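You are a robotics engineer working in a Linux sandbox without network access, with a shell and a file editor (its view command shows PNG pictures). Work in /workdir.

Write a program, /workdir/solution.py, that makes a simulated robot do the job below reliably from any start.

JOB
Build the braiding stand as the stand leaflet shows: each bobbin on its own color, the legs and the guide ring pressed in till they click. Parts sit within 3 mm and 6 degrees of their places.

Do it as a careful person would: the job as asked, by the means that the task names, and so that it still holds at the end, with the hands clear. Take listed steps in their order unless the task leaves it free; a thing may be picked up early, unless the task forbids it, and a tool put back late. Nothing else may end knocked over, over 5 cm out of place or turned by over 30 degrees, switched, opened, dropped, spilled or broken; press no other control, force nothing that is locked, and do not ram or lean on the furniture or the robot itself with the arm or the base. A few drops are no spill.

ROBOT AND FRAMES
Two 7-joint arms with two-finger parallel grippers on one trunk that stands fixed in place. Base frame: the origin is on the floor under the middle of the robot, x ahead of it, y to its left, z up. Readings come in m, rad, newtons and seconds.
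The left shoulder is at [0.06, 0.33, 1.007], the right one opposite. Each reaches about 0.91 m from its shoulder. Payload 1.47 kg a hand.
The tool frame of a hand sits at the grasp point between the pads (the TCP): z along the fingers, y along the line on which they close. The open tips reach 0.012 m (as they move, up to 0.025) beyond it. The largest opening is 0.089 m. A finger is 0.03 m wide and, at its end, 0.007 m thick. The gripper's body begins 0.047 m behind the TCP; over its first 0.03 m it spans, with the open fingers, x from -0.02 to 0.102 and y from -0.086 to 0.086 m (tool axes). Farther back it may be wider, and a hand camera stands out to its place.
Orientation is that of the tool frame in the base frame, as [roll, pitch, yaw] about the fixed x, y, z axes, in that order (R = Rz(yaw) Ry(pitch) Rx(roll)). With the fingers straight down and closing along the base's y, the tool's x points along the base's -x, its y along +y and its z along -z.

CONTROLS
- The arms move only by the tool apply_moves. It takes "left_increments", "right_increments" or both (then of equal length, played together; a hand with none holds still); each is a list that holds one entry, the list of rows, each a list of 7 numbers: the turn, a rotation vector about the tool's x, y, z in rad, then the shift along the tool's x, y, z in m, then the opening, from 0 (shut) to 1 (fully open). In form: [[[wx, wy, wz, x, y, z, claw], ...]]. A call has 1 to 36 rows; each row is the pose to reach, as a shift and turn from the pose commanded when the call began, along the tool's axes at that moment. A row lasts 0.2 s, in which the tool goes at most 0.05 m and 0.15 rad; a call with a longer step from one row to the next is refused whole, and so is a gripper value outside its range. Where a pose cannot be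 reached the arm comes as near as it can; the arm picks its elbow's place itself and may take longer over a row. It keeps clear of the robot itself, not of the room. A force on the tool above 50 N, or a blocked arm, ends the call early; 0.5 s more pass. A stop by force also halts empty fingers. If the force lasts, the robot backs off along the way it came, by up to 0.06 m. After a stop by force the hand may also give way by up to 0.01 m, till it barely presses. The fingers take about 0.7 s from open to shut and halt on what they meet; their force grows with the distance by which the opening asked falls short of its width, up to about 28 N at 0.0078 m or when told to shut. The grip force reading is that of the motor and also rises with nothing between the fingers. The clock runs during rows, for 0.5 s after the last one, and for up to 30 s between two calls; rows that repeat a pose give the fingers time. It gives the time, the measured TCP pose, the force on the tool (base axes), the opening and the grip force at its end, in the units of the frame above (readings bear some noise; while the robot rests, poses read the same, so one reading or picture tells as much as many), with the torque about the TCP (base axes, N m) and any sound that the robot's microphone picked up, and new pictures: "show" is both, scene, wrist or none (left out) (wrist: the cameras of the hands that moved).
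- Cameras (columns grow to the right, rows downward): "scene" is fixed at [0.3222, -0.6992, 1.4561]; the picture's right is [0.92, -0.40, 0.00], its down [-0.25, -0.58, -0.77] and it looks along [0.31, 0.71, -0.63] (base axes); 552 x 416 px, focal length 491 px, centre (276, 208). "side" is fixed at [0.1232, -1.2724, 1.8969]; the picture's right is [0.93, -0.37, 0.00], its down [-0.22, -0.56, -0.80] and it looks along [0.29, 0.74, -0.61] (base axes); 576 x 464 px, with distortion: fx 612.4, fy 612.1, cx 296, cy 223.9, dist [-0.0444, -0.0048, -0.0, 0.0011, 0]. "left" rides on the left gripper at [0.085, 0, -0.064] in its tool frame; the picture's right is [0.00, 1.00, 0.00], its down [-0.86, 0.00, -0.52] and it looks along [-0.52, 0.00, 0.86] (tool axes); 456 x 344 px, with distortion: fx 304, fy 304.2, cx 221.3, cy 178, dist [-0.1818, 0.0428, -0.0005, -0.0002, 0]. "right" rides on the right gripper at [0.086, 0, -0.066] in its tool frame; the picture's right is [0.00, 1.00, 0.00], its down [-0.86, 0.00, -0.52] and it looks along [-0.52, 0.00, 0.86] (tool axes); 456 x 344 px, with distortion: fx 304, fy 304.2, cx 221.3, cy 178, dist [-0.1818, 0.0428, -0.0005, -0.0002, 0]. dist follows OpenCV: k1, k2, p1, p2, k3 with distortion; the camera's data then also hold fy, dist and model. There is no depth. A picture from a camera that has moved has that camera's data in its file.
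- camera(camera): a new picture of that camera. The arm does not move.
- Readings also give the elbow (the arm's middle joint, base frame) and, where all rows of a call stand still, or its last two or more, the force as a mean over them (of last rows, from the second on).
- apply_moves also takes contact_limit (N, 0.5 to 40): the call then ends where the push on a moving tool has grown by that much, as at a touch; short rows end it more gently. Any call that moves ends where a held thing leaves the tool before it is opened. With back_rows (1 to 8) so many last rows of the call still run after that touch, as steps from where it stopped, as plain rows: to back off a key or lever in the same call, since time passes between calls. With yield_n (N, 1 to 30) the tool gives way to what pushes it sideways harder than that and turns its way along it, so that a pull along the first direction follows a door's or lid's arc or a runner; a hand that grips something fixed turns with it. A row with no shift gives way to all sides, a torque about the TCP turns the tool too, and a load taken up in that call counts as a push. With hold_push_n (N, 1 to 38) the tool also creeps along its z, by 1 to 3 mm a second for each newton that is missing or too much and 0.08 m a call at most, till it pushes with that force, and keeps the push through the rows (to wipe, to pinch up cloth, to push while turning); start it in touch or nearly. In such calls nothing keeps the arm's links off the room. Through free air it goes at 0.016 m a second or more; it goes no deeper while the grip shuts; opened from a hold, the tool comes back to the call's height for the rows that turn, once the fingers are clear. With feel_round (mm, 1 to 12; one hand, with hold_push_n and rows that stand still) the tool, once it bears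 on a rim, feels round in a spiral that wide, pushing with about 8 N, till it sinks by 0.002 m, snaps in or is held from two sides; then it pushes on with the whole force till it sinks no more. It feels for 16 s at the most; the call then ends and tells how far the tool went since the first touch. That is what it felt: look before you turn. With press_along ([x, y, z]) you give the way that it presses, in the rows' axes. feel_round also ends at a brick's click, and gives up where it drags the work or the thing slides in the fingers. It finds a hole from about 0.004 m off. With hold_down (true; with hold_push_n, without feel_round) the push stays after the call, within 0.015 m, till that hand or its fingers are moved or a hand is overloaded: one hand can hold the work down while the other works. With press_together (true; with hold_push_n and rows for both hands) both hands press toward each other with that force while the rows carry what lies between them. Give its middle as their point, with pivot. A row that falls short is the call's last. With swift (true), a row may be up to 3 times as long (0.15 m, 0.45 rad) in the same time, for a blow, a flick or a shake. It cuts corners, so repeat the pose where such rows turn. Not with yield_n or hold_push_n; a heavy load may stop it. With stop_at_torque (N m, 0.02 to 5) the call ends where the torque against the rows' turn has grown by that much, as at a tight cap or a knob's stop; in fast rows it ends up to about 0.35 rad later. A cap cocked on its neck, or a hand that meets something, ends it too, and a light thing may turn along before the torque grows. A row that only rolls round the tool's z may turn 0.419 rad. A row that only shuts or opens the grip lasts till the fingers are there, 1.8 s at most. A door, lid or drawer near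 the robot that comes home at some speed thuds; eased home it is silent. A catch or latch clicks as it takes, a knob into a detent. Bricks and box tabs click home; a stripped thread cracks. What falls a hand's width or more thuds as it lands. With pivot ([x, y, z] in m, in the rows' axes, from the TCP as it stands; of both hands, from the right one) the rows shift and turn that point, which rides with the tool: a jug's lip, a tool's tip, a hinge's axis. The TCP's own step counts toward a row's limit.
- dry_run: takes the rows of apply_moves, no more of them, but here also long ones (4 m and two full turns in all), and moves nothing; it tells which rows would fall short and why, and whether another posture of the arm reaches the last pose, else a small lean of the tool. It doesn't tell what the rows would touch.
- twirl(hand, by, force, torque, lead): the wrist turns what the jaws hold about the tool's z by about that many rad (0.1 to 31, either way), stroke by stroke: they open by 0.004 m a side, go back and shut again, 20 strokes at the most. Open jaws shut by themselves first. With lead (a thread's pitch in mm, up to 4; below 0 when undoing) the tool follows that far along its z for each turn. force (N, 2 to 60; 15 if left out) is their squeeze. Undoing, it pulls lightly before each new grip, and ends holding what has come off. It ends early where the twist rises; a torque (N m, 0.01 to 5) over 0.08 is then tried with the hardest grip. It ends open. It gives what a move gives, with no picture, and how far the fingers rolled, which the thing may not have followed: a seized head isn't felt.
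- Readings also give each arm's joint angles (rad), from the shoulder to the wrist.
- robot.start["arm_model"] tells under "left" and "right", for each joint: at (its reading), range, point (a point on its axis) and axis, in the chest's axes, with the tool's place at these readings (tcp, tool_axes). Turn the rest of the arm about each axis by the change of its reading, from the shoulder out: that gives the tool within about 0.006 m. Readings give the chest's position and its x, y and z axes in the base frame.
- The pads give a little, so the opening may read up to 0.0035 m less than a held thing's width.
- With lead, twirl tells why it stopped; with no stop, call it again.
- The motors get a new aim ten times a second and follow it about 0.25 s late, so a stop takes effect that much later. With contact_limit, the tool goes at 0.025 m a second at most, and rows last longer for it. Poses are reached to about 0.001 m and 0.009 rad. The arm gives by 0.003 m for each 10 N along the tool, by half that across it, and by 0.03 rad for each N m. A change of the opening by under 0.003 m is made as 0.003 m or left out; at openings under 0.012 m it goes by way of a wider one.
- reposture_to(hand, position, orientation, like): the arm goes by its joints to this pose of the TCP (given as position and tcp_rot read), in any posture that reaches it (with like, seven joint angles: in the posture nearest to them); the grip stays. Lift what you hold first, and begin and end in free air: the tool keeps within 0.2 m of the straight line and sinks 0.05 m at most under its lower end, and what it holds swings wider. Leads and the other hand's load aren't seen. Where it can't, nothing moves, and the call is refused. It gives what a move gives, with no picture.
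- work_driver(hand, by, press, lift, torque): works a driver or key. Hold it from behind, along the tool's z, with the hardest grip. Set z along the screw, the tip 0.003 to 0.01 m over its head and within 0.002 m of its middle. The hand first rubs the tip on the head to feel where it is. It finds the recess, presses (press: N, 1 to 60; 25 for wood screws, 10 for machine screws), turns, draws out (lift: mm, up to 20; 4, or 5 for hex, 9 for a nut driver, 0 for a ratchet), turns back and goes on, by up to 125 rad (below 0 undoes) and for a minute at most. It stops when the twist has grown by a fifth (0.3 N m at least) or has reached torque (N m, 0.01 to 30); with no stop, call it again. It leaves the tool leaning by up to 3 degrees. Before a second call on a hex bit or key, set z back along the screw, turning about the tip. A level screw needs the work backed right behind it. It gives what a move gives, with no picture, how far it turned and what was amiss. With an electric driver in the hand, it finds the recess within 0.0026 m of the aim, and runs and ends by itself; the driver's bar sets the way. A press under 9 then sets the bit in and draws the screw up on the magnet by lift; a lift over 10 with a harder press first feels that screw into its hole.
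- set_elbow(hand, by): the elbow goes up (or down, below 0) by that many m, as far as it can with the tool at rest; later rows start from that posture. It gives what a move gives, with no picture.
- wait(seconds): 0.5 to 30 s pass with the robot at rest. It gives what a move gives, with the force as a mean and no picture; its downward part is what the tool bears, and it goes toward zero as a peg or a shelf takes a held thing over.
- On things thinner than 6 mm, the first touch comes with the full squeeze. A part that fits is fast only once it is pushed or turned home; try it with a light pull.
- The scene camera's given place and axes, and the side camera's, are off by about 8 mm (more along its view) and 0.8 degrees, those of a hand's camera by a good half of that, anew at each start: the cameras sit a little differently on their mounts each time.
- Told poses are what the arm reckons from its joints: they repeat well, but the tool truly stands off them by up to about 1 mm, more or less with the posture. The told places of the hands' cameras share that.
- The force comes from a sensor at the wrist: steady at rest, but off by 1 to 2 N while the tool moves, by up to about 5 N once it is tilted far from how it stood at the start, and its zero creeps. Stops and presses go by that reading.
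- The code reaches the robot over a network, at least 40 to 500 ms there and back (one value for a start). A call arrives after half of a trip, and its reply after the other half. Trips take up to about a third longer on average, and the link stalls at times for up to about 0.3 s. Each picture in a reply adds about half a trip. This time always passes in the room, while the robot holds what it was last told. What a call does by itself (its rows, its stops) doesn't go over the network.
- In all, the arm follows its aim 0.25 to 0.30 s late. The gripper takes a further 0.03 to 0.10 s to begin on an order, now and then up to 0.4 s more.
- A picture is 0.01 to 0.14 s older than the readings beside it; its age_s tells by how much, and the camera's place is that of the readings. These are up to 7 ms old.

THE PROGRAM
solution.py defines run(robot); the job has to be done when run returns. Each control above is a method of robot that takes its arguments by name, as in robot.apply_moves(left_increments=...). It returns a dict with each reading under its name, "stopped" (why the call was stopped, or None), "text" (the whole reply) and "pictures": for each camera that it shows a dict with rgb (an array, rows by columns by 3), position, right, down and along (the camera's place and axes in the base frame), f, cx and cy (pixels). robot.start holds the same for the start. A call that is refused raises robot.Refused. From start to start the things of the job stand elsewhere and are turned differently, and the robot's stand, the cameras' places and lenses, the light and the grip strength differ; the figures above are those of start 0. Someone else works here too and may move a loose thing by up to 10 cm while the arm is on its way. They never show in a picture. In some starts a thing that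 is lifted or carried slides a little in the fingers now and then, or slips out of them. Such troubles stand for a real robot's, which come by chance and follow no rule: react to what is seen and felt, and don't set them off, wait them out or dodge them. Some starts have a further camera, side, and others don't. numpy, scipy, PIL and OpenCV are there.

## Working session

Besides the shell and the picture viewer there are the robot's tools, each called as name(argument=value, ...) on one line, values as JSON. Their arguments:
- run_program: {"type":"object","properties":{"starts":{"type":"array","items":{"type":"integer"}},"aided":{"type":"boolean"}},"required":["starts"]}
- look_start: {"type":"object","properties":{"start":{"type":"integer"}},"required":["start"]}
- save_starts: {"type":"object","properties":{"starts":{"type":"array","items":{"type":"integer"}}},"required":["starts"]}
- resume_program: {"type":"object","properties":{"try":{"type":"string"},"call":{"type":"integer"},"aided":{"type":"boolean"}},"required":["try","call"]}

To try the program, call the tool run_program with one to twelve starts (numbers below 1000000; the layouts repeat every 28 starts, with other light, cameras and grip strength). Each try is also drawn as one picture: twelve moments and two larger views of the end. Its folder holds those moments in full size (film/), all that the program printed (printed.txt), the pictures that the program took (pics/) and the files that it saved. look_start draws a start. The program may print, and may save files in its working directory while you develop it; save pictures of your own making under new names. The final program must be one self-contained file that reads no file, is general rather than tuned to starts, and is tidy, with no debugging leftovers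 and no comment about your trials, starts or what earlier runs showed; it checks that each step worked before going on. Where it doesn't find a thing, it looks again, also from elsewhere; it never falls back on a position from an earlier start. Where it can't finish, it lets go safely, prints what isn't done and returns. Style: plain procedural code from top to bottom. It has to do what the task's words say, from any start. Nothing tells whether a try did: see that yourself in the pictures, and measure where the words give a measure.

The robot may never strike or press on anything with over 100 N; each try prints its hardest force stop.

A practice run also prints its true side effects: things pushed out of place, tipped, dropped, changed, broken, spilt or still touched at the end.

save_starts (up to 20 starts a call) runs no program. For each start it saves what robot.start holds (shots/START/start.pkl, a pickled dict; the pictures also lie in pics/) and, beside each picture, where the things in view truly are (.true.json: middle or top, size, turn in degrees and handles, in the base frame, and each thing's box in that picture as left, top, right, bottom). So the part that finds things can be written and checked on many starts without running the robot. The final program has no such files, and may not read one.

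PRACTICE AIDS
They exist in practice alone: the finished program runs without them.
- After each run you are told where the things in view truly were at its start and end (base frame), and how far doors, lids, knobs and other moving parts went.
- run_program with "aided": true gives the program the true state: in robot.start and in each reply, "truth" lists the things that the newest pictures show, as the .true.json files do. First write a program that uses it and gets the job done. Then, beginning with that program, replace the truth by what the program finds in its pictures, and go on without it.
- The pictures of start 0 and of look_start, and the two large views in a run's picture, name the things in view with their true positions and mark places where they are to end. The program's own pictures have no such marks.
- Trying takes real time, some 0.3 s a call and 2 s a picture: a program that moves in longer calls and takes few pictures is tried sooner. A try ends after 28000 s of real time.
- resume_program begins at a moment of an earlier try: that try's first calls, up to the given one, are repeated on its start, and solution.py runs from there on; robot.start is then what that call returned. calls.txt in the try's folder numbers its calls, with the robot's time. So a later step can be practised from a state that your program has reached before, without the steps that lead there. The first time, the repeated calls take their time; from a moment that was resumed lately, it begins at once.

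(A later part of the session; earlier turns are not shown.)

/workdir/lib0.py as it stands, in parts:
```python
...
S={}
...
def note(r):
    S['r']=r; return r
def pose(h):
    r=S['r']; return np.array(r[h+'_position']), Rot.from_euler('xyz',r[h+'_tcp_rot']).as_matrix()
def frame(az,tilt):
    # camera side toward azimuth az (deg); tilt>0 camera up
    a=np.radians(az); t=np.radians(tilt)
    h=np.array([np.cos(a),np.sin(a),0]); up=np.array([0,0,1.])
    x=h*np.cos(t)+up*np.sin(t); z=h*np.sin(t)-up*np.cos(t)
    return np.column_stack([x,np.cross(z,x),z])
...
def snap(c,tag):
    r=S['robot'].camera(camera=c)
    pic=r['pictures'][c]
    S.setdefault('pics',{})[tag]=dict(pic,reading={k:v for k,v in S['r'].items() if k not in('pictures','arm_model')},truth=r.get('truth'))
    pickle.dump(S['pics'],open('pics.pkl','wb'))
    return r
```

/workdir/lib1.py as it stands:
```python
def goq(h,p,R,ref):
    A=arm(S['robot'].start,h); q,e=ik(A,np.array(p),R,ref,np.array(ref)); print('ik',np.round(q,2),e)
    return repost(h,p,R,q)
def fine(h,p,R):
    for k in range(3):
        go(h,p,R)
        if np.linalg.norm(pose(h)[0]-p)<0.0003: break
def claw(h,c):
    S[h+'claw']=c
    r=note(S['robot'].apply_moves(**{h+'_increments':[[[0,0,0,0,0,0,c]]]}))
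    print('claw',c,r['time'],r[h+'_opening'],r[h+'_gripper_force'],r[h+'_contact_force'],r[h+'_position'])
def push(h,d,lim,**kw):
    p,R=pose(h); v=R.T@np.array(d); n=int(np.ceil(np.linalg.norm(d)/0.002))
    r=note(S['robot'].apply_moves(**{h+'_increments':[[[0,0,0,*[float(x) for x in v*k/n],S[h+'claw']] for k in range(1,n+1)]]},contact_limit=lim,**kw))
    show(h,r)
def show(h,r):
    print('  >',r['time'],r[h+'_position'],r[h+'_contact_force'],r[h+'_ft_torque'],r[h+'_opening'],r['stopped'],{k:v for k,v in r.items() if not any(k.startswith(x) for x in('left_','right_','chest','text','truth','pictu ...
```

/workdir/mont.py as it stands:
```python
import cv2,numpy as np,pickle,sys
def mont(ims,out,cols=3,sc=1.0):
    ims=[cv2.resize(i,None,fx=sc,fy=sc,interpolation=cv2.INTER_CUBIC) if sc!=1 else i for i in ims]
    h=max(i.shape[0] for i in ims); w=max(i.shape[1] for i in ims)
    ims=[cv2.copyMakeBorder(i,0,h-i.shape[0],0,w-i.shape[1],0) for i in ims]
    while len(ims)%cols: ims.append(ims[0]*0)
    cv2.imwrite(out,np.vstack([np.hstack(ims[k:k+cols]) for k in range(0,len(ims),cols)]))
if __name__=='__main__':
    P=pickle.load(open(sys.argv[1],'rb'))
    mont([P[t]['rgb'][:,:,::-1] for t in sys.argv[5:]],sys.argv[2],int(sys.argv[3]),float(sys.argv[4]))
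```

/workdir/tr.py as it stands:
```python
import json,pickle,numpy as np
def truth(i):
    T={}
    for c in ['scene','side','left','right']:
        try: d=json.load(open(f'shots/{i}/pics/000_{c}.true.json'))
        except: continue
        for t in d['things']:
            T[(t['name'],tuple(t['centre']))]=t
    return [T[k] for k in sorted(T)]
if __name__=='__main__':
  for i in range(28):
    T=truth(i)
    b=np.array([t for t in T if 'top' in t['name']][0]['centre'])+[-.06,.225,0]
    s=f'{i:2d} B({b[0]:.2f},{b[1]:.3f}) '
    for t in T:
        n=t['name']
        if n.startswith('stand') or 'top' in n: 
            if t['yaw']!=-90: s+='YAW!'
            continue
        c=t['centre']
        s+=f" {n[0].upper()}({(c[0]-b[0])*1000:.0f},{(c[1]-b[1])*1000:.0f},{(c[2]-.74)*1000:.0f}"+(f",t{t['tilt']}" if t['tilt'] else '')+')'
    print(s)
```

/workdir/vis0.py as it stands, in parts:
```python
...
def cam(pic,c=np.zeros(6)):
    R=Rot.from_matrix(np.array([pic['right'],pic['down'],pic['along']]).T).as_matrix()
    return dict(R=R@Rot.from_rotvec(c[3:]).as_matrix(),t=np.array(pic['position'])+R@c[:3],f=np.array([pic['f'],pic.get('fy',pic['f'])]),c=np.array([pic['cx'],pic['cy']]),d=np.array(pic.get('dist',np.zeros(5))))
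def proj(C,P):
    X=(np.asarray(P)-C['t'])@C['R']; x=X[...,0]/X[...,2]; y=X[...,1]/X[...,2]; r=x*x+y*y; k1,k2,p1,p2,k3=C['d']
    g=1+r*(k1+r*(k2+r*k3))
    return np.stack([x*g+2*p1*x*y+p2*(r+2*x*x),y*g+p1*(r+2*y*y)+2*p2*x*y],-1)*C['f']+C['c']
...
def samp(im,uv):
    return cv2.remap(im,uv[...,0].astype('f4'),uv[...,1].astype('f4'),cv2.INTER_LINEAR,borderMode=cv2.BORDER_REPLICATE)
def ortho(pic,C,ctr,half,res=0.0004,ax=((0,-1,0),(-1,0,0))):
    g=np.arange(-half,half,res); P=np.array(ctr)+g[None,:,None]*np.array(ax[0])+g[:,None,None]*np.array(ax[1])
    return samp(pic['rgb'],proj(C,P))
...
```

run_program(starts=[0], aided=true)

```text
start 0: the program ran to its end; ended at 72 s after 64 calls; force stops 0; side effects: none; picture: runs/007_start0/film.png
truly, at the start (base frame, m): large counterweight middle [0.556, -0.073, 0.755], turned -117.0 degrees; small counterweight middle [0.499, -0.291, 0.755], turned -81.0 degrees; wound bobbin middle [0.831, 0.271, 0.758], turned -146.0 degrees; wound bobbin middle [0.493, 0.225, 0.766], turned 153.0 degrees; wound bobbin middle [0.65, 0.323, 0.766], turned 125.0 degrees; wound bobbin middle [0.805, 0.164, 0.766], turned -99.0 degrees; round stand top middle [0.71, -0.21, 0.77], turned -90.0 degrees; stand leg middle [0.56, 0.185, 0.823], turned -90.0 degrees; stand leg middle [0.62, 0.185, 0.823], turned -90.0 degrees; stand leg middle [0.68, 0.185, 0.823], turned -90.0 degrees; stand leg middle [0.74, 0.185, 0.823], turned -90.0 degrees; guide ring middle [0.746, -0.338, 0.75], turned 68.0 degrees; stand parts board middle [0.65, 0.015, 0.753], turned -90.0 degrees; stand base middle [0.69, 0.015, 0.776], turned -90.0 degrees
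truly, at the end (base frame, m): large counterweight middle [0.556, -0.073, 0.755], turned -117.0 degrees; small counterweight middle [0.499, -0.291, 0.755], turned -81.0 degrees; wound bobbin middle [0.831, 0.271, 0.758], turned -146.0 degrees; wound bobbin middle [0.493, 0.225, 0.766], turned 153.0 degrees; wound bobbin middle [0.65, 0.323, 0.766], turned 125.0 degrees; wound bobbin middle [0.805, 0.164, 0.766], turned -99.0 degrees; round stand top middle [0.71, -0.21, 0.77], turned -90.0 degrees; stand leg middle [0.561, 0.184, 0.823], turned -90.0 degrees; stand leg middle [0.62, 0.185, 0.823], turned -90.0 degrees; stand leg middle [0.68, 0.185, 0.823], turned -90.0 degrees; stand leg middle [0.74, 0.185, 0.823], turned -90.0 degrees; guide ring middle [0.746, -0.338, 0.75], turned 68.0 degrees; stand parts board middle [0.65, 0.015, 0.753], turned -90.0 degrees; stand base middle [0.69, 0.015, 0.776], turned -90.0 degrees
.1] [0. 0. 0.] [0.394, 0.719, 0.075, 1.21, -0.054, 1.213, 0.119]
[0. 0. 0.] [-0.2  0.4 -0.2] [0. 0. 0.] [0.394, 0.719, 0.075, 1.21, -0.054, 1.213, 0.119]
wait
[0. 0. 0.] [-0.2  0.4 -0.1] [0. 0. 0.] [0.394, 0.719, 0.075, 1.21, -0.054, 1.213, 0.119]
updown
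[0. 0. 0.] [-0.6  0.8 -0.5] [ 1. -0.  0.] [0.393, 0.717, 0.075, 1.213, -0.054, 1.211, 0.119]
[0. 0. 0.] [-0.5  0.7  0. ] [ 1. -0.  0.] [0.393, 0.717, 0.075, 1.213, -0.054, 1.211, 0.119]
[0. 0. 0.] [-0.1  0.5 -0.4] [ 1. -0.  0.] [0.393, 0.721, 0.075, 1.208, -0.054, 1.213, 0.119]
[0.  0.2 0. ] [-0.3  0.6 -1.2] [2. 2. 0.] [0.393, 0.721, 0.075, 1.21, -0.054, 1.213, 0.119]
[0.  0.4 0. ] [-0.4  1.  -1.1] [2. 2. 0.] [0.393, 0.719, 0.075, 1.213, -0.054, 1.211, 0.119]
[0.  0.6 0. ] [-0.1  0.7 -0.3] [ 1. -0.  0.] [0.393, 0.719, 0.075, 1.21, -0.054, 1.213, 0.119]
slow
  > 50.5 [0.6536, 0.0504, 0.8989] [0.4, 0.1, 0.6] [-0.02, 0.05, 0.0] 0.0448 None {"left joints allow a turn about the tool's z of": [3.491, -3.142]}
[0.  0.6 0. ] [-0.4  1.2 -0.6] [2. 2. 0.] [0.393, 0.719, 0.075, 1.211, -0.054, 1.213, 0.119]
  > 53.0 [0.6536, 0.0503, 0.8987] [0.1, 0.1, 0.4] [-0.01, 0.01, 0.0] 0.0448 None {"left joints allow a turn about the tool's z of": [3.491, -3.142]}
[0.  0.6 0. ] [-0.4  1.1 -0.8] [2. 2. 0.] [0.391, 0.717, 0.077, 1.213, -0.054, 1.211, 0.119]
  > 55.4 [0.6538, 0.0505, 0.8989] [0.4, 0.1, 0.4] [0.01, 0.06, 0.0] 0.0448 None {"left joints allow a turn about the tool's z of": [3.491, -3.142]}
[0.  0.6 0. ] [-0.2  1.3 -0.6] [ 1. -0.  0.] [0.391, 0.719, 0.077, 1.211, -0.054, 1.213, 0.119]
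left t 56.7 err [-0.6  0.1 -1. ] [1.6 2.  2. ] F [-0.2, -0.2, -0.1] op 0.0448 0.1 None
left t 58.4 err [0.4 0.1 0.9] [-1.6 -2.   2. ] F [1.1, -0.2, 0.9] op 0.0448 0.0 None
left t 59.6 err [ 0.2 -0.2  0. ] [-1.6 -2.   2. ] F [0.3, -0.1, 0.8] op 0.0448 0.0 None
claw 0.0 60.8 0.016 27.9 [0.3, -0.1, 0.7] [0.5602, 0.1848, 0.8948]
[0.5606, 0.1848, 0.8948] [-0.3, 0.3, 3.7] [-0.36, 0.27, 3.79] None
[0.5617, 0.1848, 0.8947] [-0.5, 0.6, 6.6] [-0.49, 0.6, 6.54] None
[0.5622, 0.1844, 0.8947] [-0.5, 1.1, 9.1] [-0.56, 1.12, 9.1] None
[0.5628, 0.1843, 0.895] [-0.9, 1.2, 11.6] [-0.63, 1.16, 11.67] None
[0.5635, 0.1837, 0.8947] [-0.7, 0.9, 14.3] [-0.78, 0.99, 14.23] None
[0.5633, 0.1837, 0.8946] [-0.5, 0.8, 16.4] [-0.53, 0.87, 16.42] None
[0.5652, 0.1835, 0.894] [-0.1, 0.9, 18.2] [-0.09, 0.92, 18.34] None
claw 0.5 71.3 0.0448 0.0 [0.2, 0.3, 0.1] [0.5653, 0.1836, 0.894]
left t 72.3 err [ -4.    0.6 -13.3] [-2. 21. -9.] F [-0.1, 0.1, 0.0] op 0.0448 0.0 None
```

```bash
cd /workdir; cut -c1-140 runs/007_start0/printed.txt | sed -n '6,48p'
```

```text
[0.  0.3 0. ] [-0.1  0.1  0. ] [0. 0. 0.] [0.394, 0.719, 0.075, 1.21, -0.052, 1.213, 0.119]
[0.  0.6 0. ] [ 0.5  1.1 -0.1] [0. 0. 0.] [0.393, 0.719, 0.073, 1.21, -0.052, 1.213, 0.117]
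[0.  0.9 0. ] [ 0.4  1.  -0.1] [0. 0. 0.] [0.393, 0.719, 0.073, 1.21, -0.052, 1.213, 0.117]
[0.  1.2 0. ] [ 0.4  1.  -0.1] [0. 0. 0.] [0.393, 0.719, 0.073, 1.21, -0.052, 1.213, 0.117]
[0.  1.5 0. ] [-0.2  2.7 -0.2] [0. 0. 0.] [0.391, 0.714, 0.073, 1.218, -0.052, 1.21, 0.115]
[0.  1.8 0. ] [-0.2  2.5 -0.3] [0. 0. 0.] [0.391, 0.716, 0.073, 1.216, -0.052, 1.21, 0.115]
[0.  2.1 0. ] [-0.2  2.5 -0.3] [0. 0. 0.] [0.391, 0.716, 0.073, 1.216, -0.052, 1.21, 0.115]
[0.  1.8 0. ] [-0.2  2.5 -0.3] [0. 0. 0.] [0.391, 0.716, 0.073, 1.216, -0.052, 1.21, 0.115]
[0.  1.5 0. ] [-0.2  2.5 -0.3] [0. 0. 0.] [0.391, 0.716, 0.073, 1.216, -0.052, 1.21, 0.115]
[0.  1.2 0. ] [-0.2  2.5 -0.3] [0. 0. 0.] [0.391, 0.716, 0.073, 1.216, -0.052, 1.21, 0.115]
[0.  0.9 0. ] [ 0.3  1.3 -0.1] [0. 0. 0.] [0.393, 0.719, 0.073, 1.21, -0.052, 1.213, 0.117]
[0.  0.6 0. ] [0.2 1.4 0. ] [0. 0. 0.] [0.393, 0.719, 0.073, 1.21, -0.052, 1.213, 0.117]
[0.  0.3 0. ] [ 0.2  1.4 -0.1] [0. 0. 0.] [0.393, 0.719, 0.073, 1.21, -0.052, 1.213, 0.117]
[0. 0. 0.] [-0.4  0.1 -0.2] [0. 0. 0.] [0.394, 0.719, 0.075, 1.21, -0.054, 1.213, 0.119]
[0.3 0.  0. ] [-0.4  0.2 -0.2] [0. 0. 0.] [0.394, 0.719, 0.075, 1.21, -0.054, 1.213, 0.119]
[0.6 0.  0. ] [-0.4  0.3 -0.2] [0. 0. 0.] [0.394, 0.719, 0.075, 1.21, -0.054, 1.213, 0.119]
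[0.9 0.  0. ] [ 1.1  1.  -0.2] [0. 0. 0.] [0.393, 0.724, 0.073, 1.201, -0.052, 1.216, 0.117]
[1.2 0.  0. ] [ 1.   1.  -0.1] [0. 0. 0.] [0.393, 0.724, 0.073, 1.203, -0.054, 1.216, 0.117]
[1.5 0.  0. ] [ 1.   1.  -0.1] [0. 0. 0.] [0.393, 0.724, 0.073, 1.203, -0.052, 1.216, 0.117]
[1.8 0.  0. ] [ 2.1  0.6 -0.4] [0. 0. 0.] [0.393, 0.73, 0.073, 1.194, -0.054, 1.22, 0.117]
[2.1 0.  0. ] [ 2.2  0.6 -0.3] [0. 0. 0.] [0.393, 0.728, 0.073, 1.194, -0.054, 1.22, 0.117]
[1.8 0.  0. ] [ 2.2  0.6 -0.3] [0. 0. 0.] [0.393, 0.728, 0.073, 1.194, -0.054, 1.22, 0.117]
[1.5 0.  0. ] [ 2.2  0.6 -0.3] [0. 0. 0.] [0.393, 0.728, 0.073, 1.194, -0.054, 1.22, 0.117]
[1.2 0.  0. ] [ 1.1  0.9 -0.2] [0. 0. 0.] [0.393, 0.724, 0.073, 1.203, -0.052, 1.216, 0.117]
[0.9 0.  0. ] [ 1.1  0.9 -0.4] [0. 0. 0.] [0.393, 0.724, 0.073, 1.203, -0.054, 1.216, 0.117]
[0.6 0.  0. ] [ 1.1  0.9 -0.3] [0. 0. 0.] [0.393, 0.724, 0.073, 1.203, -0.052, 1.216, 0.117]
[0.3 0.  0. ] [-0.3  0.3 -0.1] [0. 0. 0.] [0.394, 0.719, 0.075, 1.21, -0.054, 1.213, 0.119]
[0. 0. 0.] [-0.2  0.4 -0.2] [0. 0. 0.] [0.394, 0.719, 0.075, 1.21, -0.054, 1.213, 0.119]
wait
[0. 0. 0.] [-0.2  0.4 -0.1] [0. 0. 0.] [0.394, 0.719, 0.075, 1.21, -0.054, 1.213, 0.119]
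updown
[0. 0. 0.] [-0.6  0.8 -0.5] [ 1. -0.  0.] [0.393, 0.717, 0.075, 1.213, -0.054, 1.211, 0.119]
[0. 0. 0.] [-0.5  0.7  0. ] [ 1. -0.  0.] [0.393, 0.717, 0.075, 1.213, -0.054, 1.211, 0.119]
[0. 0. 0.] [-0.1  0.5 -0.4] [ 1. -0.  0.] [0.393, 0.721, 0.075, 1.208, -0.054, 1.213, 0.119]
[0.  0.2 0. ] [-0.3  0.6 -1.2] [2. 2. 0.] [0.393, 0.721, 0.075, 1.21, -0.054, 1.213, 0.119]
[0.  0.4 0. ] [-0.4  1.  -1.1] [2. 2. 0.] [0.393, 0.719, 0.075, 1.213, -0.054, 1.211, 0.119]
[0.  0.6 0. ] [-0.1  0.7 -0.3] [ 1. -0.  0.] [0.393, 0.719, 0.075, 1.21, -0.054, 1.213, 0.119]
slow
  > 50.5 [0.6536, 0.0504, 0.8989] [0.4, 0.1, 0.6] [-0.02, 0.05, 0.0] 0.0448 None {"left joints allow a turn about the tool's z of": [3.491, 
[0.  0.6 0. ] [-0.4  1.2 -0.6] [2. 2. 0.] [0.393, 0.719, 0.075, 1.211, -0.054, 1.213, 0.119]
  > 53.0 [0.6536, 0.0503, 0.8987] [0.1, 0.1, 0.4] [-0.01, 0.01, 0.0] 0.0448 None {"left joints allow a turn about the tool's z of": [3.491, 
[0.  0.6 0. ] [-0.4  1.1 -0.8] [2. 2. 0.] [0.391, 0.717, 0.077, 1.213, -0.054, 1.211, 0.119]
  > 55.4 [0.6538, 0.0505, 0.8989] [0.4, 0.1, 0.4] [0.01, 0.06, 0.0] 0.0448 None {"left joints allow a turn about the tool's z of": [3.491, -
```

```bash
cd /workdir; cat > body.py <<'E'
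UP=np.array([0,0,1.])
def tip(w): return -0.030+np.sqrt(0.055**2-(w/2-0.009)**2)
def quiet(f,*a,**k):
    import io,contextlib
    with contextlib.redirect_stdout(io.StringIO()): return f(*a,**k)
def g(*a,**k):
    r=quiet(go,*a,**k); p=pose(a[0])[0]
    if np.linalg.norm(p-a[1])>0.003 or r['stopped']: print('  short',np.round((p-a[1])*1000,1),r['stopped'],r[a[0]+'_joint angles'])
def pick(h,c,w,hgt,az,tilt,high,tag):
    R=frame(az,tilt); p=np.array(c)+UP*(hgt+0.015*abs(np.sin(np.radians(tilt))))-R[:,2]*tip(w)
    g(h,np.r_[p[:2],high],R,claw=(w+0.016)/0.089); g(h,p+UP*0.04,R); g(h,p,R); claw(h,0.0)
    p,R=pose(h); S['rel']=R.T@(np.array(c)-p); S['ax']=R.T@UP
    g(h,p+UP*0.03); g(h,np.r_[p[:2],high]); snap(h,tag+'_held')
def feel(h,n,mm=3,rows=5):
    R=pose(h)[1]
    kw=dict(feel_round=mm) if mm else {}
    r=note(S['robot'].apply_moves(**{h+'_increments':[[[0,0,0,0,0,0,S[h+'claw']]]*rows]},hold_push_n=n,press_along=[float(v) for v in -R.T@UP],**kw))
    where(h,'feel')
def where(h,t):
    r=S['r'];p,R=pose(h); print('  ',t,r['time'],np.round(p+R@S['rel'],4),np.round(R@S['ax'],3),r[h+'_contact_force'],r.get(h+'_mean force'),r.get('heard'),r.get(f'the {h} tool went since the first touch'),(r['stopped'] or '')[20:90])
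def place(h,c,rim,az,tilt,high,w,tag,n=10,off=(0,0,0)):
    R=frame(az,tilt); p=np.array(c)-R@S['rel']+off
    g(h,np.r_[p[:2],high],R); g(h,p+UP*(rim+0.02),R); g(h,p+UP*(rim+0.003),R); where(h,tag); snap(h,tag+'_over')
    quiet(push,h,[0,0,-rim-0.005],3); where(h,'touch')
    if (pose(h)[0]+pose(h)[1]@S['rel'])[2]>c[2]+0.002: feel(h,n)
def leave(h,w,high,tag):
    claw(h,(w+0.012)/0.089); p,R=pose(h); g(h,p+UP*0.04); snap(h,tag+'_done'); g(h,np.r_[p[:2],high])
def run(robot):
    S['robot']=robot; note(robot.start)
    ref=[0.3,0,0,1.8,0,1.2,0]
    g('left',[0.5,0.45,1.05]); goq('left',[0.5,0.45,1.05],frame(0,0),ref)
    g('right',[0.5,-0.3,1.05]); goq('right',[0.5,-0.3,1.05],frame(0,0),ref)
    B=np.array([.69,.015,.77]); h='right'
    pick(h,[.556,-.073,.748],.04,.0015,25,15,.9,'L'); place(h,B,.034,30,15,.9,.04,'L',off=(0,.001,0)); leave(h,.04,.9,'L')
    pick(h,[.499,-.291,.748],.028,.0015,0,15,.9,'S'); place(h,B+[0,0,.014],.02,30,15,.9,.028,'S'); leave(h,.028,.9,'S')
    g('right',[0.5,-0.35,1.05]); h='left'
    pick(h,[.493,.225,.748],.03,.012,-100,20,1.0,'b1'); place(h,B+[.066,0,0],.03,-25,20,1.0,.03,'b1'); leave(h,.03,1.0,'b1')
    pick(h,[.65,.323,.748],.03,.012,20,0,1.0,'b2'); place(h,B+[-.066,0,0],.03,0,0,1.0,.03,'b2',off=(.0015,0,0)); leave(h,.03,1.0,'b2')
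    for k,(x,d,tilt) in enumerate([(.56,(.036,-.036),20),(.62,(.036,.036),15),(.68,(-.036,-.036),10),(.74,(-.036,.036),10)]):
        t=f'leg{k}'
        pick(h,[x,.185,.752],.016,.10,0,tilt,1.07,t); place(h,B+[*d,-.013],.013,-25,tilt,1.07,.016,t)
        for n in (10,15,20,25,30,35):
            feel(h,n,0,8)
            if S['r'].get('heard'): break
        leave(h,.016,1.07,t)
    g('left',[0.5,0.45,1.05]); h='right'
    # top
    R=frame(-60,0); c=np.array([.71,-.21,.764]); y=R[:,1]; print(y)
    p=c+y*0.043+UP*(tip(.054)-.002)
    g(h,np.r_[p[:2],.95],R,claw=.072/.089); g(h,p+UP*.03,R); snap(h,'top_pre'); g(h,p,R); claw(h,0.)
    p,R=pose(h); S['rel']=R.T@(c-p); S['ax']=R.T@UP; g(h,np.r_[p[:2],.95]); snap(h,'top_held')
    place(h,B+[0,0,.119],.010,-60,0,.95,.054,'top'); feel(h,15,0,8); leave(h,.058,.98,'top')
    g(h,[.7,-.3,.98])
    pick(h,[.746,-.338,.74],.054,.0135,-10,10,.98,'ring'); place(h,B+[0,0,.119],.013,30,10,.98,.054,'ring')
    for n in (10,15,20,25,30,35):
        feel(h,n,0,8)
        if S['r'].get('heard'): break
    leave(h,.054,1.0,'ring'); snap('scene','end')
E
cat lib0.py kin.py lib1.py body.py > solution.py
```

```text
(no output)
```

run_program(starts=[0], aided=true)

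```text
start 0: the program ran to its end; ended at 329 s after 198 calls; force stops 0; side effects: none; picture: runs/008_start0/film.png
truly, at the start (base frame, m): large counterweight middle [0.556, -0.073, 0.755], turned -117.0 degrees; small counterweight middle [0.499, -0.291, 0.755], turned -81.0 degrees; wound bobbin middle [0.831, 0.271, 0.758], turned -146.0 degrees; wound bobbin middle [0.493, 0.225, 0.766], turned 153.0 degrees; wound bobbin middle [0.65, 0.323, 0.766], turned 125.0 degrees; wound bobbin middle [0.805, 0.164, 0.766], turned -99.0 degrees; round stand top middle [0.71, -0.21, 0.77], turned -90.0 degrees; stand leg middle [0.56, 0.185, 0.823], turned -90.0 degrees; stand leg middle [0.62, 0.185, 0.823], turned -90.0 degrees; stand leg middle [0.68, 0.185, 0.823], turned -90.0 degrees; stand leg middle [0.74, 0.185, 0.823], turned -90.0 degrees; guide ring middle [0.746, -0.338, 0.75], turned 68.0 degrees; stand parts board middle [0.65, 0.015, 0.753], turned -90.0 degrees; stand base middle [0.69, 0.015, 0.776], turned -90.0 degrees
truly, at the end (base frame, m): large counterweight middle [0.691, 0.015, 0.778], turned -117.0 degrees; small counterweight middle [0.691, 0.014, 0.792], turned -50.0 degrees; wound bobbin middle [0.831, 0.271, 0.758], turned -146.0 degrees; wound bobbin middle [0.757, 0.014, 0.789], turned -131.0 degrees; wound bobbin middle [0.626, 0.015, 0.789], turned 105.0 degrees; wound bobbin middle [0.806, 0.164, 0.766], turned -99.0 degrees; round stand top middle [0.69, 0.015, 0.893], turned -90.0 degrees; stand leg middle [0.727, -0.021, 0.828], turned -115.0 degrees; stand leg middle [0.727, 0.051, 0.828], turned -115.0 degrees; stand leg middle [0.655, -0.022, 0.828], turned -115.0 degrees; stand leg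 middle [0.655, 0.05, 0.828], turned -115.0 degrees; guide ring middle [0.691, 0.015, 0.9], turned 105.0 degrees; stand base middle [0.691, 0.015, 0.776], turned -90.0 degrees; stand parts board middle [0.651, 0.015, 0.753], turned -90.0 degrees; stand leaflet middle [0.966, -0.022, 0.873], turned -87.0 degrees
[0.6599 0.0466 0.7576] [-0.011  0.016  1.   ] [-5.4, 0.9, 18.7] [-6.23, 1.62, 18.8] None None 
   feel 253.0 [0.6625 0.0458 0.7534] [-0.019  0.018  1.   ] [-6.1, 0.8, 23.2] [-6.44, 1.33, 22.14] None None 
   feel 255.2 [0.6615 0.0464 0.7362] [-0.015  0.018  1.   ] [-5.4, 1.8, 23.1] [-4.01, 1.09, 22.85] snap None 
claw 0.31460674157303375 257.2 0.0276 0.1 [0.2, -0.3, 0.2] [0.6554, 0.0504, 0.8611]
  short [ -1.6   1.9 -19. ] None [0.541, 0.581, -0.134, 1.541, 0.108, 0.845, -0.068]
[-0.8660254 -0.5        0.       ]
claw 0.0 272.4 0.0532 27.7 [-0.8, -1.0, -0.2] [0.6719, -0.2314, 0.7847]
   top 278.2 [0.6904 0.0148 0.902 ] [ 0.001 -0.003  1.   ] [0.3, -0.4, -1.7] None None None 
   touch 279.8 [0.6904 0.0148 0.8991] [ 0.001 -0.003  1.   ] [0.2, -0.3, 0.1] None None None ght hand): the force on the tool changed by as much as was asked; the 
   feel 283.0 [0.6907 0.0147 0.8859] [ 0.002 -0.003  1.   ] [-0.1, -0.7, 0.9] [-0.32, -0.93, 3.27] None [0.0005, -0.0008, -0.0131] ght hand): it sank and bears again, or is held from two sides; the com
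   feel 285.2 [0.6912 0.0151 0.886 ] [-0.    -0.004  1.   ] [-4.9, -3.5, 13.5] [-4.13, -3.06, 11.28] None None 
claw 0.7865168539325844 287.1 0.0696 0.0 [-0.1, -0.5, -0.1] [0.6529, -0.0065, 0.9065]
  short [  0.1  -0.1 -12.1] None [0.475, 0.812, 0.045, 0.951, -0.03, 1.381, 1.557]
claw 0.0 300.0 0.0528 27.7 [0.9, -1.2, 2.5] [0.7431, -0.3376, 0.78]
  short [-1.1 -0.1 -3. ] None [-0.045, 0.782, 0.056, 1.426, -0.096, 0.766, 0.229]
   ring 308.8 [0.6907 0.015  0.9061] [0.002 0.001 1.   ] [0.2, -0.5, -0.5] None None None 
   touch 311.3 [0.6902 0.0152 0.8892] [0.002 0.001 1.   ] [-0.1, -0.4, 1.0] None None None 
   feel 313.6 [0.6909 0.0158 0.8893] [-0.003 -0.003  1.   ] [-3.8, -2.7, 10.3] [-2.51, -1.87, 8.37] None None 
   feel 315.8 [0.6913 0.016  0.8891] [-0.01  -0.007  1.   ] [-3.8, -2.9, 14.7] [-4.39, -2.83, 13.62] None None 
   feel 318.1 [0.6924 0.0164 0.8877] [-0.014 -0.009  1.   ] [-4.3, -2.7, 19.8] [-4.68, -3.35, 18.33] None None 
   feel 320.3 [0.6931 0.0168 0.8864] [-0.019 -0.012  1.   ] [-6.6, -4.0, 24.6] [-6.33, -3.91, 23.35] None None 
   feel 322.5 [0.6936 0.0172 0.884 ] [-0.018 -0.011  1.   ] [-4.4, -3.7, 30.1] [-4.13, -3.35, 27.99] None None 
   feel 324.8 [0.6937 0.0173 0.884 ] [-0.018 -0.011  1.   ] [-6.5, -4.9, 34.5] [-6.39, -4.72, 34.0] None None 
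claw 0.7415730337078652 326.6 0.0664 0.0 [0.3, -0.8, -0.3] [0.6906, 0.015, 0.9241]
  short [ -2.6  -0.6 -34.1] None [0.349, 0.82, 0.278, 1.021, -0.223, 1.152, 0.077]
```

```bash
cd /workdir; cut -c1-220 runs/008_start0/printed.txt | sed -n '5,200p' | grep -v '^claw'
```

```text
   L 25.8 [0.6901 0.0164 0.8068] [ 0.004 -0.002  1.   ] [-0.6, -0.3, -1.8] None None None 
   touch 27.5 [0.6902 0.0162 0.8018] [ 0.004 -0.002  1.   ] [-0.1, -0.1, -1.5] None None None ght hand): the force on the tool changed by as much as was asked; the 
   feel 46.5 [0.6898 0.0177 0.7698] [0.006 0.003 1.   ] [-3.3, -8.5, 7.4] [-0.53, -1.98, 5.44] None [-0.0006, 0.0016, -0.0011] 
  short [-3.3  6.  -6.3] None [0.447, 0.803, 0.093, 1.349, -0.091, 0.733, 0.047]
   S 64.4 [0.6904 0.0156 0.8074] [-0.004 -0.008  1.   ] [0.1, -0.1, -0.3] None None None 
   touch 66.2 [0.6899 0.0163 0.8016] [-0.003 -0.01   1.   ] [-0.4, -0.9, -0.8] None None None ght hand): the force on the tool changed by as much as was asked; the 
   feel 73.8 [0.6897 0.0157 0.7843] [-0.036 -0.032  0.999] [-0.2, -0.2, 0.2] [-0.86, -0.54, 5.67] None [-0.0011, -0.0012, -0.0008] ght hand): it sank and bears again, or is held from two sides; the com
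   b1 95.4 [0.7554 0.0151 0.8027] [-0.002  0.001  1.   ] [0.3, 0.3, 0.1] None None None 
   touch 97.7 [0.7558 0.0157 0.7908] [-0.001 -0.002  1.   ] [-0.3, 0.3, 0.4] None None None ft hand): the force on the tool changed by as much as was asked; the c
   feel 101.4 [0.7552 0.0152 0.7705] [-0.013  0.005  1.   ] [0.4, 0.6, 0.5] [-1.83, 1.32, 4.22] None [-0.0008, -0.0001, -0.0205] ft hand): it sank and bears again, or is held from two sides; the comm
   b2 120.8 [0.6255 0.015  0.8034] [-0.     0.006  1.   ] [0.9, 0.1, -0.1] None None None 
   touch 123.2 [0.6252 0.0154 0.7922] [0.002 0.004 1.   ] [-0.1, 0.2, -0.4] None None None ft hand): the force on the tool changed by as much as was asked; the c
   feel 126.8 [0.6242 0.0158 0.7709] [-0.003 -0.     1.   ] [0.5, 0.1, 0.2] [-2.1, 1.05, 4.29] None [-0.0013, 0.0002, -0.0214] ft hand): it sank and bears again, or is held from two sides; the comm
   leg0 145.7 [ 0.726  -0.0207  0.7717] [ 0.004 -0.001  1.   ] [0.2, 0.1, -0.1] None None None 
   touch 147.3 [ 0.7257 -0.0207  0.7694] [ 0.006 -0.002  1.   ] [0.6, 0.2, 0.1] None None None ft hand): the force on the tool changed by as much as was asked; the c
   feel 150.4 [ 0.7257 -0.0201  0.7565] [0.005 0.001 1.   ] [-4.9, 2.7, 1.2] [-0.45, 0.41, 4.22] snap [-0.0006, 0.0011, -0.0131] ft hand): it sank and bears again, or is held from two sides; the comm
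   feel 152.7 [ 0.7266 -0.0206  0.7563] [-0.002  0.004  1.   ] [-9.5, 4.9, 10.5] [-8.73, 4.27, 8.21] None None 
   feel 154.9 [ 0.7291 -0.0214  0.7566] [-0.01   0.008  1.   ] [-11.3, 5.5, 15.2] [-11.1, 5.48, 13.95] None None 
   feel 157.1 [ 0.7303 -0.0222  0.7565] [-0.018  0.011  1.   ] [-12.6, 5.9, 19.9] [-12.69, 6.05, 18.8] None None 
   feel 159.4 [ 0.732  -0.0232  0.7538] [-0.025  0.015  1.   ] [-12.8, 6.3, 24.1] [-13.28, 6.24, 22.91] None None 
   feel 161.6 [ 0.7361 -0.0251  0.7351] [-0.031  0.017  0.999] [0.0, 0.7, 19.2] [-5.6, 2.95, 22.4] None None 
   feel 163.8 [ 0.7371 -0.0257  0.7198] [-0.031  0.018  0.999] [-6.3, 3.0, 34.2] [-2.73, 1.87, 26.11] None None 
  short [ -5.1   2.4 -33.7] None [0.672, 0.86, -0.276, 1.248, 0.279, 0.71, -0.089]
  short [-2.1  1.  -2.5] None [0.546, 0.967, -0.257, 0.419, 0.218, 1.412, 0.005]
  short [0.2 0.9 2.9] None [0.469, 0.805, -0.204, 0.651, 0.168, 1.433, -0.087]
   leg1 183.1 [0.7251 0.0512 0.7706] [0.004 0.    1.   ] [0.5, -0.4, -0.3] None None None 
   touch 185.6 [0.7254 0.0513 0.7582] [0.004 0.    1.   ] [0.6, -0.1, 0.6] None None None ft hand): the force on the tool changed by as much as was asked; the c
   feel 187.8 [0.7273 0.051  0.7569] [-0.007  0.006  1.   ] [-3.3, 1.5, 9.1] [-1.76, 0.78, 7.68] snap None 
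  short [ 0.6 -0.3 -8.4] None [0.511, 0.719, -0.178, 1.253, 0.162, 0.92, -0.126]
  short [ 0.6 -0.8  2.9] None [0.653, 0.681, -0.159, 1.319, 0.096, 0.972, 0.058]
   leg2 206.9 [ 0.6551 -0.0218  0.7759] [-0.007 -0.003  1.   ] [1.0, -0.8, 0.5] None None None 
   touch 208.7 [ 0.6542 -0.0211  0.7695] [-0.003 -0.004  1.   ] [0.6, 0.4, -0.4] None None None ft hand): the force on the tool changed by as much as was asked; the c
   feel 211.7 [ 0.6563 -0.0222  0.7583] [-0.009 -0.001  1.   ] [0.3, 0.1, 1.5] [-0.04, 0.57, 4.84] None [0.0004, -0.0003, -0.0118] ft hand): it sank and bears again, or is held from two sides; the comm
   feel 214.0 [ 0.6589 -0.0229  0.7582] [-0.016  0.002  1.   ] [-0.7, 0.8, 9.3] [-0.69, 0.79, 7.86] None None 
   feel 216.2 [ 0.6621 -0.0245  0.7576] [-0.027  0.007  1.   ] [-0.1, 0.7, 14.3] [-0.42, 0.84, 13.33] None None 
   feel 218.4 [ 0.6606 -0.0235  0.7571] [-0.026  0.006  1.   ] [-7.1, 4.5, 19.7] [-6.43, 4.3, 19.3] snap None 
  short [  1.4  -1.  -17.7] None [0.644, 0.679, -0.148, 1.312, 0.089, 0.976, 0.061]
   leg3 239.4 [0.6542 0.0506 0.7733] [0.005 0.    1.   ] [0.3, 0.0, -0.1] None None None 
   touch 241.0 [0.6539 0.0506 0.7704] [0.005 0.    1.   ] [0.0, -0.1, 0.6] None None None ft hand): the force on the tool changed by as much as was asked; the c
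   feel 244.0 [0.6565 0.0497 0.7585] [0.005 0.011 1.   ] [-0.1, 0.3, 0.8] [-0.44, 0.18, 4.64] None [0.0015, 0.0007, -0.0119] ft hand): it sank and bears again, or is held from two sides; the comm
   feel 246.3 [0.659  0.0486 0.7579] [-0.004  0.013  1.   ] [-1.0, 0.8, 9.4] [-1.2, 0.77, 8.05] None None 
   feel 248.5 [0.6595 0.0479 0.7579] [-0.007  0.014  1.   ] [-3.8, 1.1, 14.6] [-3.44, 1.4, 13.97] None None 
   feel 250.8 [0.6599 0.0466 0.7576] [-0.011  0.016  1.   ] [-5.4, 0.9, 18.7] [-6.23, 1.62, 18.8] None None 
   feel 253.0 [0.6625 0.0458 0.7534] [-0.019  0.018  1.   ] [-6.1, 0.8, 23.2] [-6.44, 1.33, 22.14] None None 
   feel 255.2 [0.6615 0.0464 0.7362] [-0.015  0.018  1.   ] [-5.4, 1.8, 23.1] [-4.01, 1.09, 22.85] snap None 
  short [ -1.6   1.9 -19. ] None [0.541, 0.581, -0.134, 1.541, 0.108, 0.845, -0.068]
[-0.8660254 -0.5        0.       ]
   top 278.2 [0.6904 0.0148 0.902 ] [ 0.001 -0.003  1.   ] [0.3, -0.4, -1.7] None None None 
   touch 279.8 [0.6904 0.0148 0.8991] [ 0.001 -0.003  1.   ] [0.2, -0.3, 0.1] None None None ght hand): the force on the tool changed by as much as was asked; the 
   feel 283.0 [0.6907 0.0147 0.8859] [ 0.002 -0.003  1.   ] [-0.1, -0.7, 0.9] [-0.32, -0.93, 3.27] None [0.0005, -0.0008, -0.0131] ght hand): it sank and bears again, or is held from two sides; the com
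   feel 285.2 [0.6912 0.0151 0.886 ] [-0.    -0.004  1.   ] [-4.9, -3.5, 13.5] [-4.13, -3.06, 11.28] None None 
  short [  0.1  -0.1 -12.1] None [0.475, 0.812, 0.045, 0.951, -0.03, 1.381, 1.557]
  short [-1.1 -0.1 -3. ] None [-0.045, 0.782, 0.056, 1.426, -0.096, 0.766, 0.229]
   ring 308.8 [0.6907 0.015  0.9061] [0.002 0.001 1.   ] [0.2, -0.5, -0.5] None None None 
   touch 311.3 [0.6902 0.0152 0.8892] [0.002 0.001 1.   ] [-0.1, -0.4, 1.0] None None None 
   feel 313.6 [0.6909 0.0158 0.8893] [-0.003 -0.003  1.   ] [-3.8, -2.7, 10.3] [-2.51, -1.87, 8.37] None None 
   feel 315.8 [0.6913 0.016  0.8891] [-0.01  -0.007  1.   ] [-3.8, -2.9, 14.7] [-4.39, -2.83, 13.62] None None 
   feel 318.1 [0.6924 0.0164 0.8877] [-0.014 -0.009  1.   ] [-4.3, -2.7, 19.8] [-4.68, -3.35, 18.33] None None 
   feel 320.3 [0.6931 0.0168 0.8864] [-0.019 -0.012  1.   ] [-6.6, -4.0, 24.6] [-6.33, -3.91, 23.35] None None 
   feel 322.5 [0.6936 0.0172 0.884 ] [-0.018 -0.011  1.   ] [-4.4, -3.7, 30.1] [-4.13, -3.35, 27.99] None None 
   feel 324.8 [0.6937 0.0173 0.884 ] [-0.018 -0.011  1.   ] [-6.5, -4.9, 34.5] [-6.39, -4.72, 34.0] None None 
  short [ -2.6  -0.6 -34.1] None [0.349, 0.82, 0.278, 1.021, -0.223, 1.152, 0.077]
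```

```bash
cd /workdir; ls runs; python3 -c "
import pickle,cv2,numpy as np
from mont import mont
P=pickle.load(open('runs/008_start0/pics.pkl','rb'))
mont([P[t]['rgb'][:,:,::-1] for t in 'L_over S_over S_done b1_over leg2_over leg3_done top_held top_over top_done ring_held ring_over ring_done'.split()],'v/b.png',4,1)
cv2.imwrite('v/a.png',cv2.resize(P['end']['rgb'][90:290,220:420,::-1],None,fx=3,fy=3,interpolation=cv2.INTER_CUBIC))
"
```

```text
003_start1
004_start0
005_start0
006_start0
007_start0
008_start0
```

View /workdir/v/b.png

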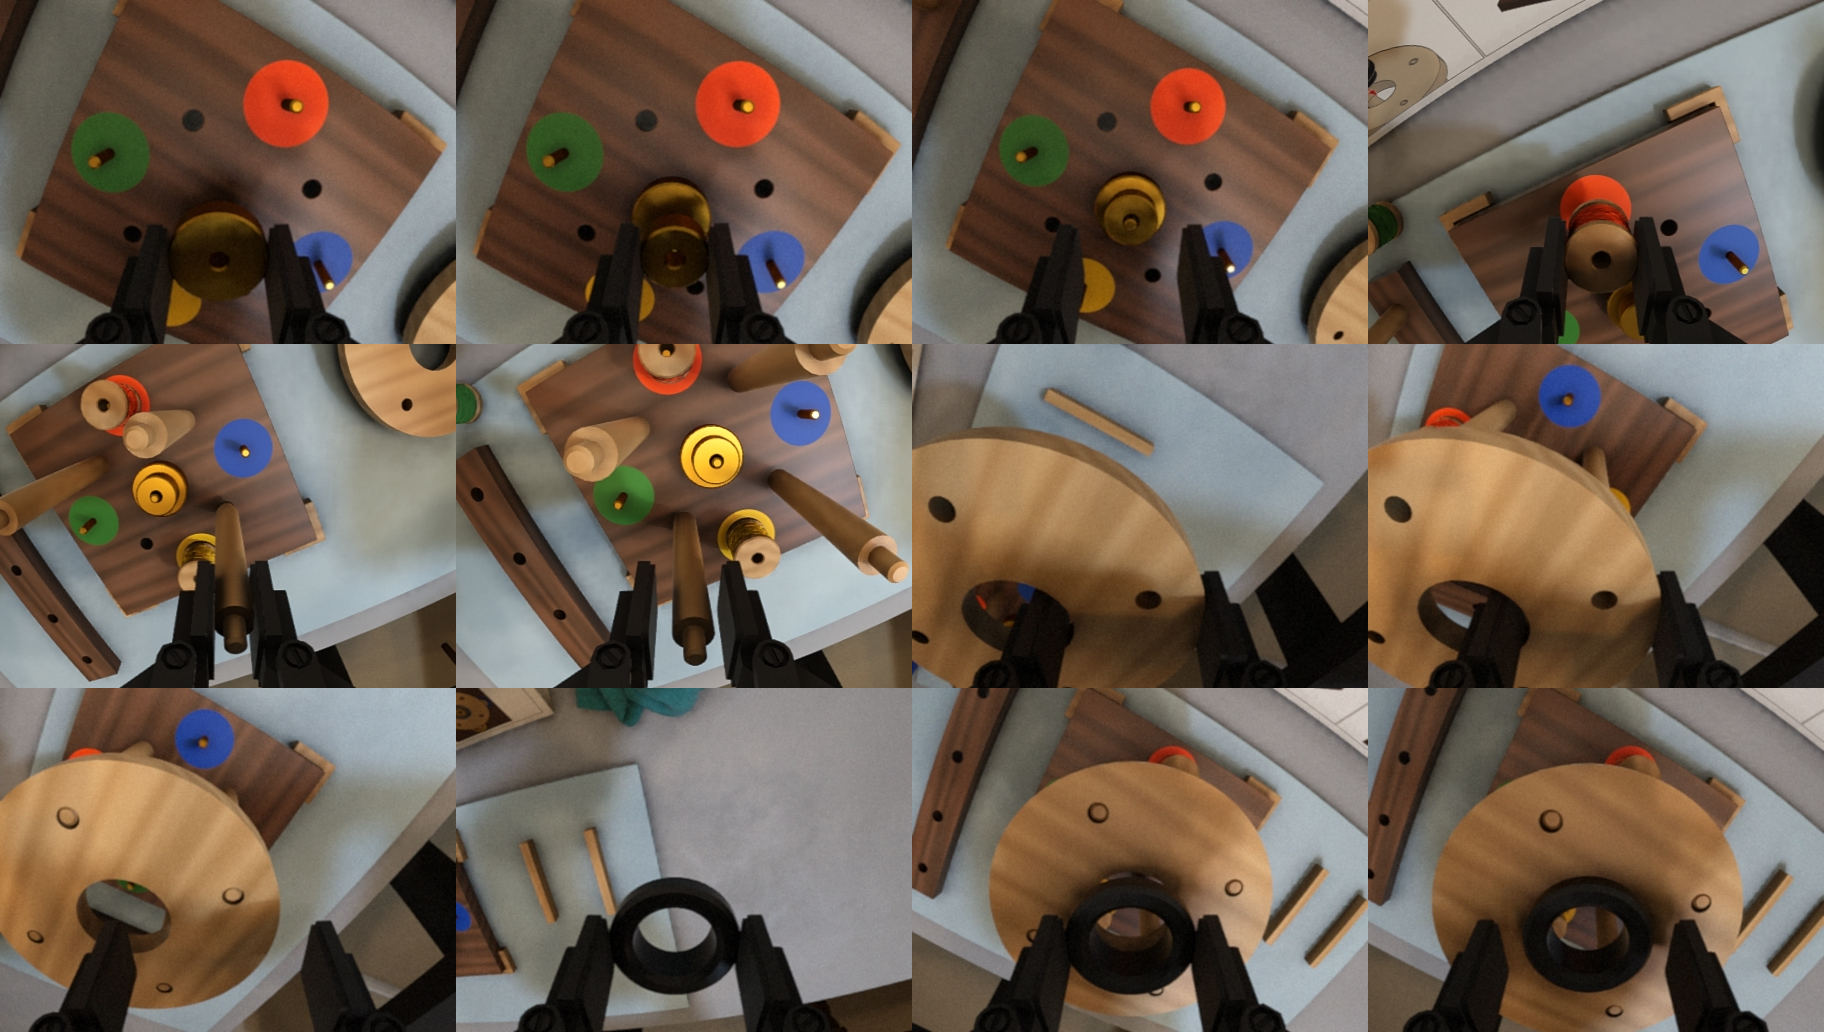

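```bash
cd /workdir; cat > m2.py <<'E'
from vis0 import *
from mont import mont
cal=np.load('cal0.npy')
P6=pickle.load(open('runs/006_start0/pics.pkl','rb')); P8=pickle.load(open('runs/008_start0/pics.pkl','rb')); P5=pickle.load(open('runs/005_start0/pics.pkl','rb')); P4=pickle.load(open('runs/004_start0/pics.pkl','rb'))
def grid(im,res,step,half):
    im=np.ascontiguousarray(im[:,:,::-1]); n=im.shape[0]
    for k in range(-int(half/step),int(half/step)+1):
        v=int(round((k*step+half)/res))
        for m in range(0,n,8):
            if 0<=v<n: im[v,m]=(0,255,255) if k==0 else (255,255,255); im[m,v]=(0,255,255) if k==0 else (255,255,255)
    return im
out=[]
def side(pic,ctr,half=.03,res=.00015):
    C=cam(pic,cal); d=np.array(ctr)-C['t']; d[2]=0; d/=np.linalg.norm(d); r=np.cross(d,[0,0,1])
    g=np.arange(-half,half,res); Pp=np.array(ctr)+g[None,:,None]*r+g[:,None,None]*np.array([0,0,-1.]); uv=proj(C,Pp)
    im=cv2.remap(pic['rgb'],uv[...,0].astype('f4'),uv[...,1].astype('f4'),cv2.INTER_CUBIC)
    im=(255*(im/255.)**.6).astype('u1')
    out.append(grid(im,res,.005,half))
p=np.array(P6['bob_s90']['reading']['left_position']); side(P6['bob_s90'],p+[0,0,.766-.7894])
p=np.array(P6['leg_s0']['reading']['left_position']); side(P6['leg_s0'],p+[0,0,.772-.8796])
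p=np.array(P6['leg_s2']['reading']['left_position']); side(P6['leg_s2'],p+[0,0,.874-.8796])
side(P5['ring160'],[.746,-.338,.75])
side(P4['base1'],[.69,.015,.791]); side(P4['base1'],[.756,.015,.791])
def topv(pic,ctr,half,res,step):
    out.append(grid((255*(ortho(pic,cam(pic,cal),ctr,half,res)/255.)**.6).astype('u1'),res,step,half))
topv(P5['ring0'],[.746,-.338,.761],.03,.00015,.005)
topv(P8['ring_held'],[.71,-.21,.764],.06,.0003,.01)
mont(out,'v/a.png',4,1.1)
E
python3 m2.py
cat > m3.py <<'E'
from vis0 import *
from tr import truth
from mont import mont
out=[]
for i in range(28):
    s=pickle.load(open(f'shots/{i}/start.pkl','rb')); T=truth(i)
    b=np.array([t for t in T if 'top' in t['name']][0]['centre'])+[-.06,.225,0]
    pic=s['pictures']['scene']; C=cam(pic)
    gx=np.arange(.40,.1,-.002); gy=np.arange(.4,-.5,-.002)
    Pp=np.stack(np.broadcast_arrays(b[0]+gx[:,None],b[1]+gy[None],.74),-1)
    im=np.ascontiguousarray(samp(pic['rgb'],proj(C,Pp))[:,:,::-1])
    for x in(.165,.2,.25): im[int((.4-x)/.002),::4]=(0,0,255)
    for y in(.2,0,-.2): im[::4,int((.4-y)/.002)]=(0,0,255)
    cv2.putText(im,str(i),(2,14),0,.5,(0,255,255)); out.append(im)
mont(out,'v/b.png',4,.85)
E
python3 m3.py
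```

```text
(no output)
```

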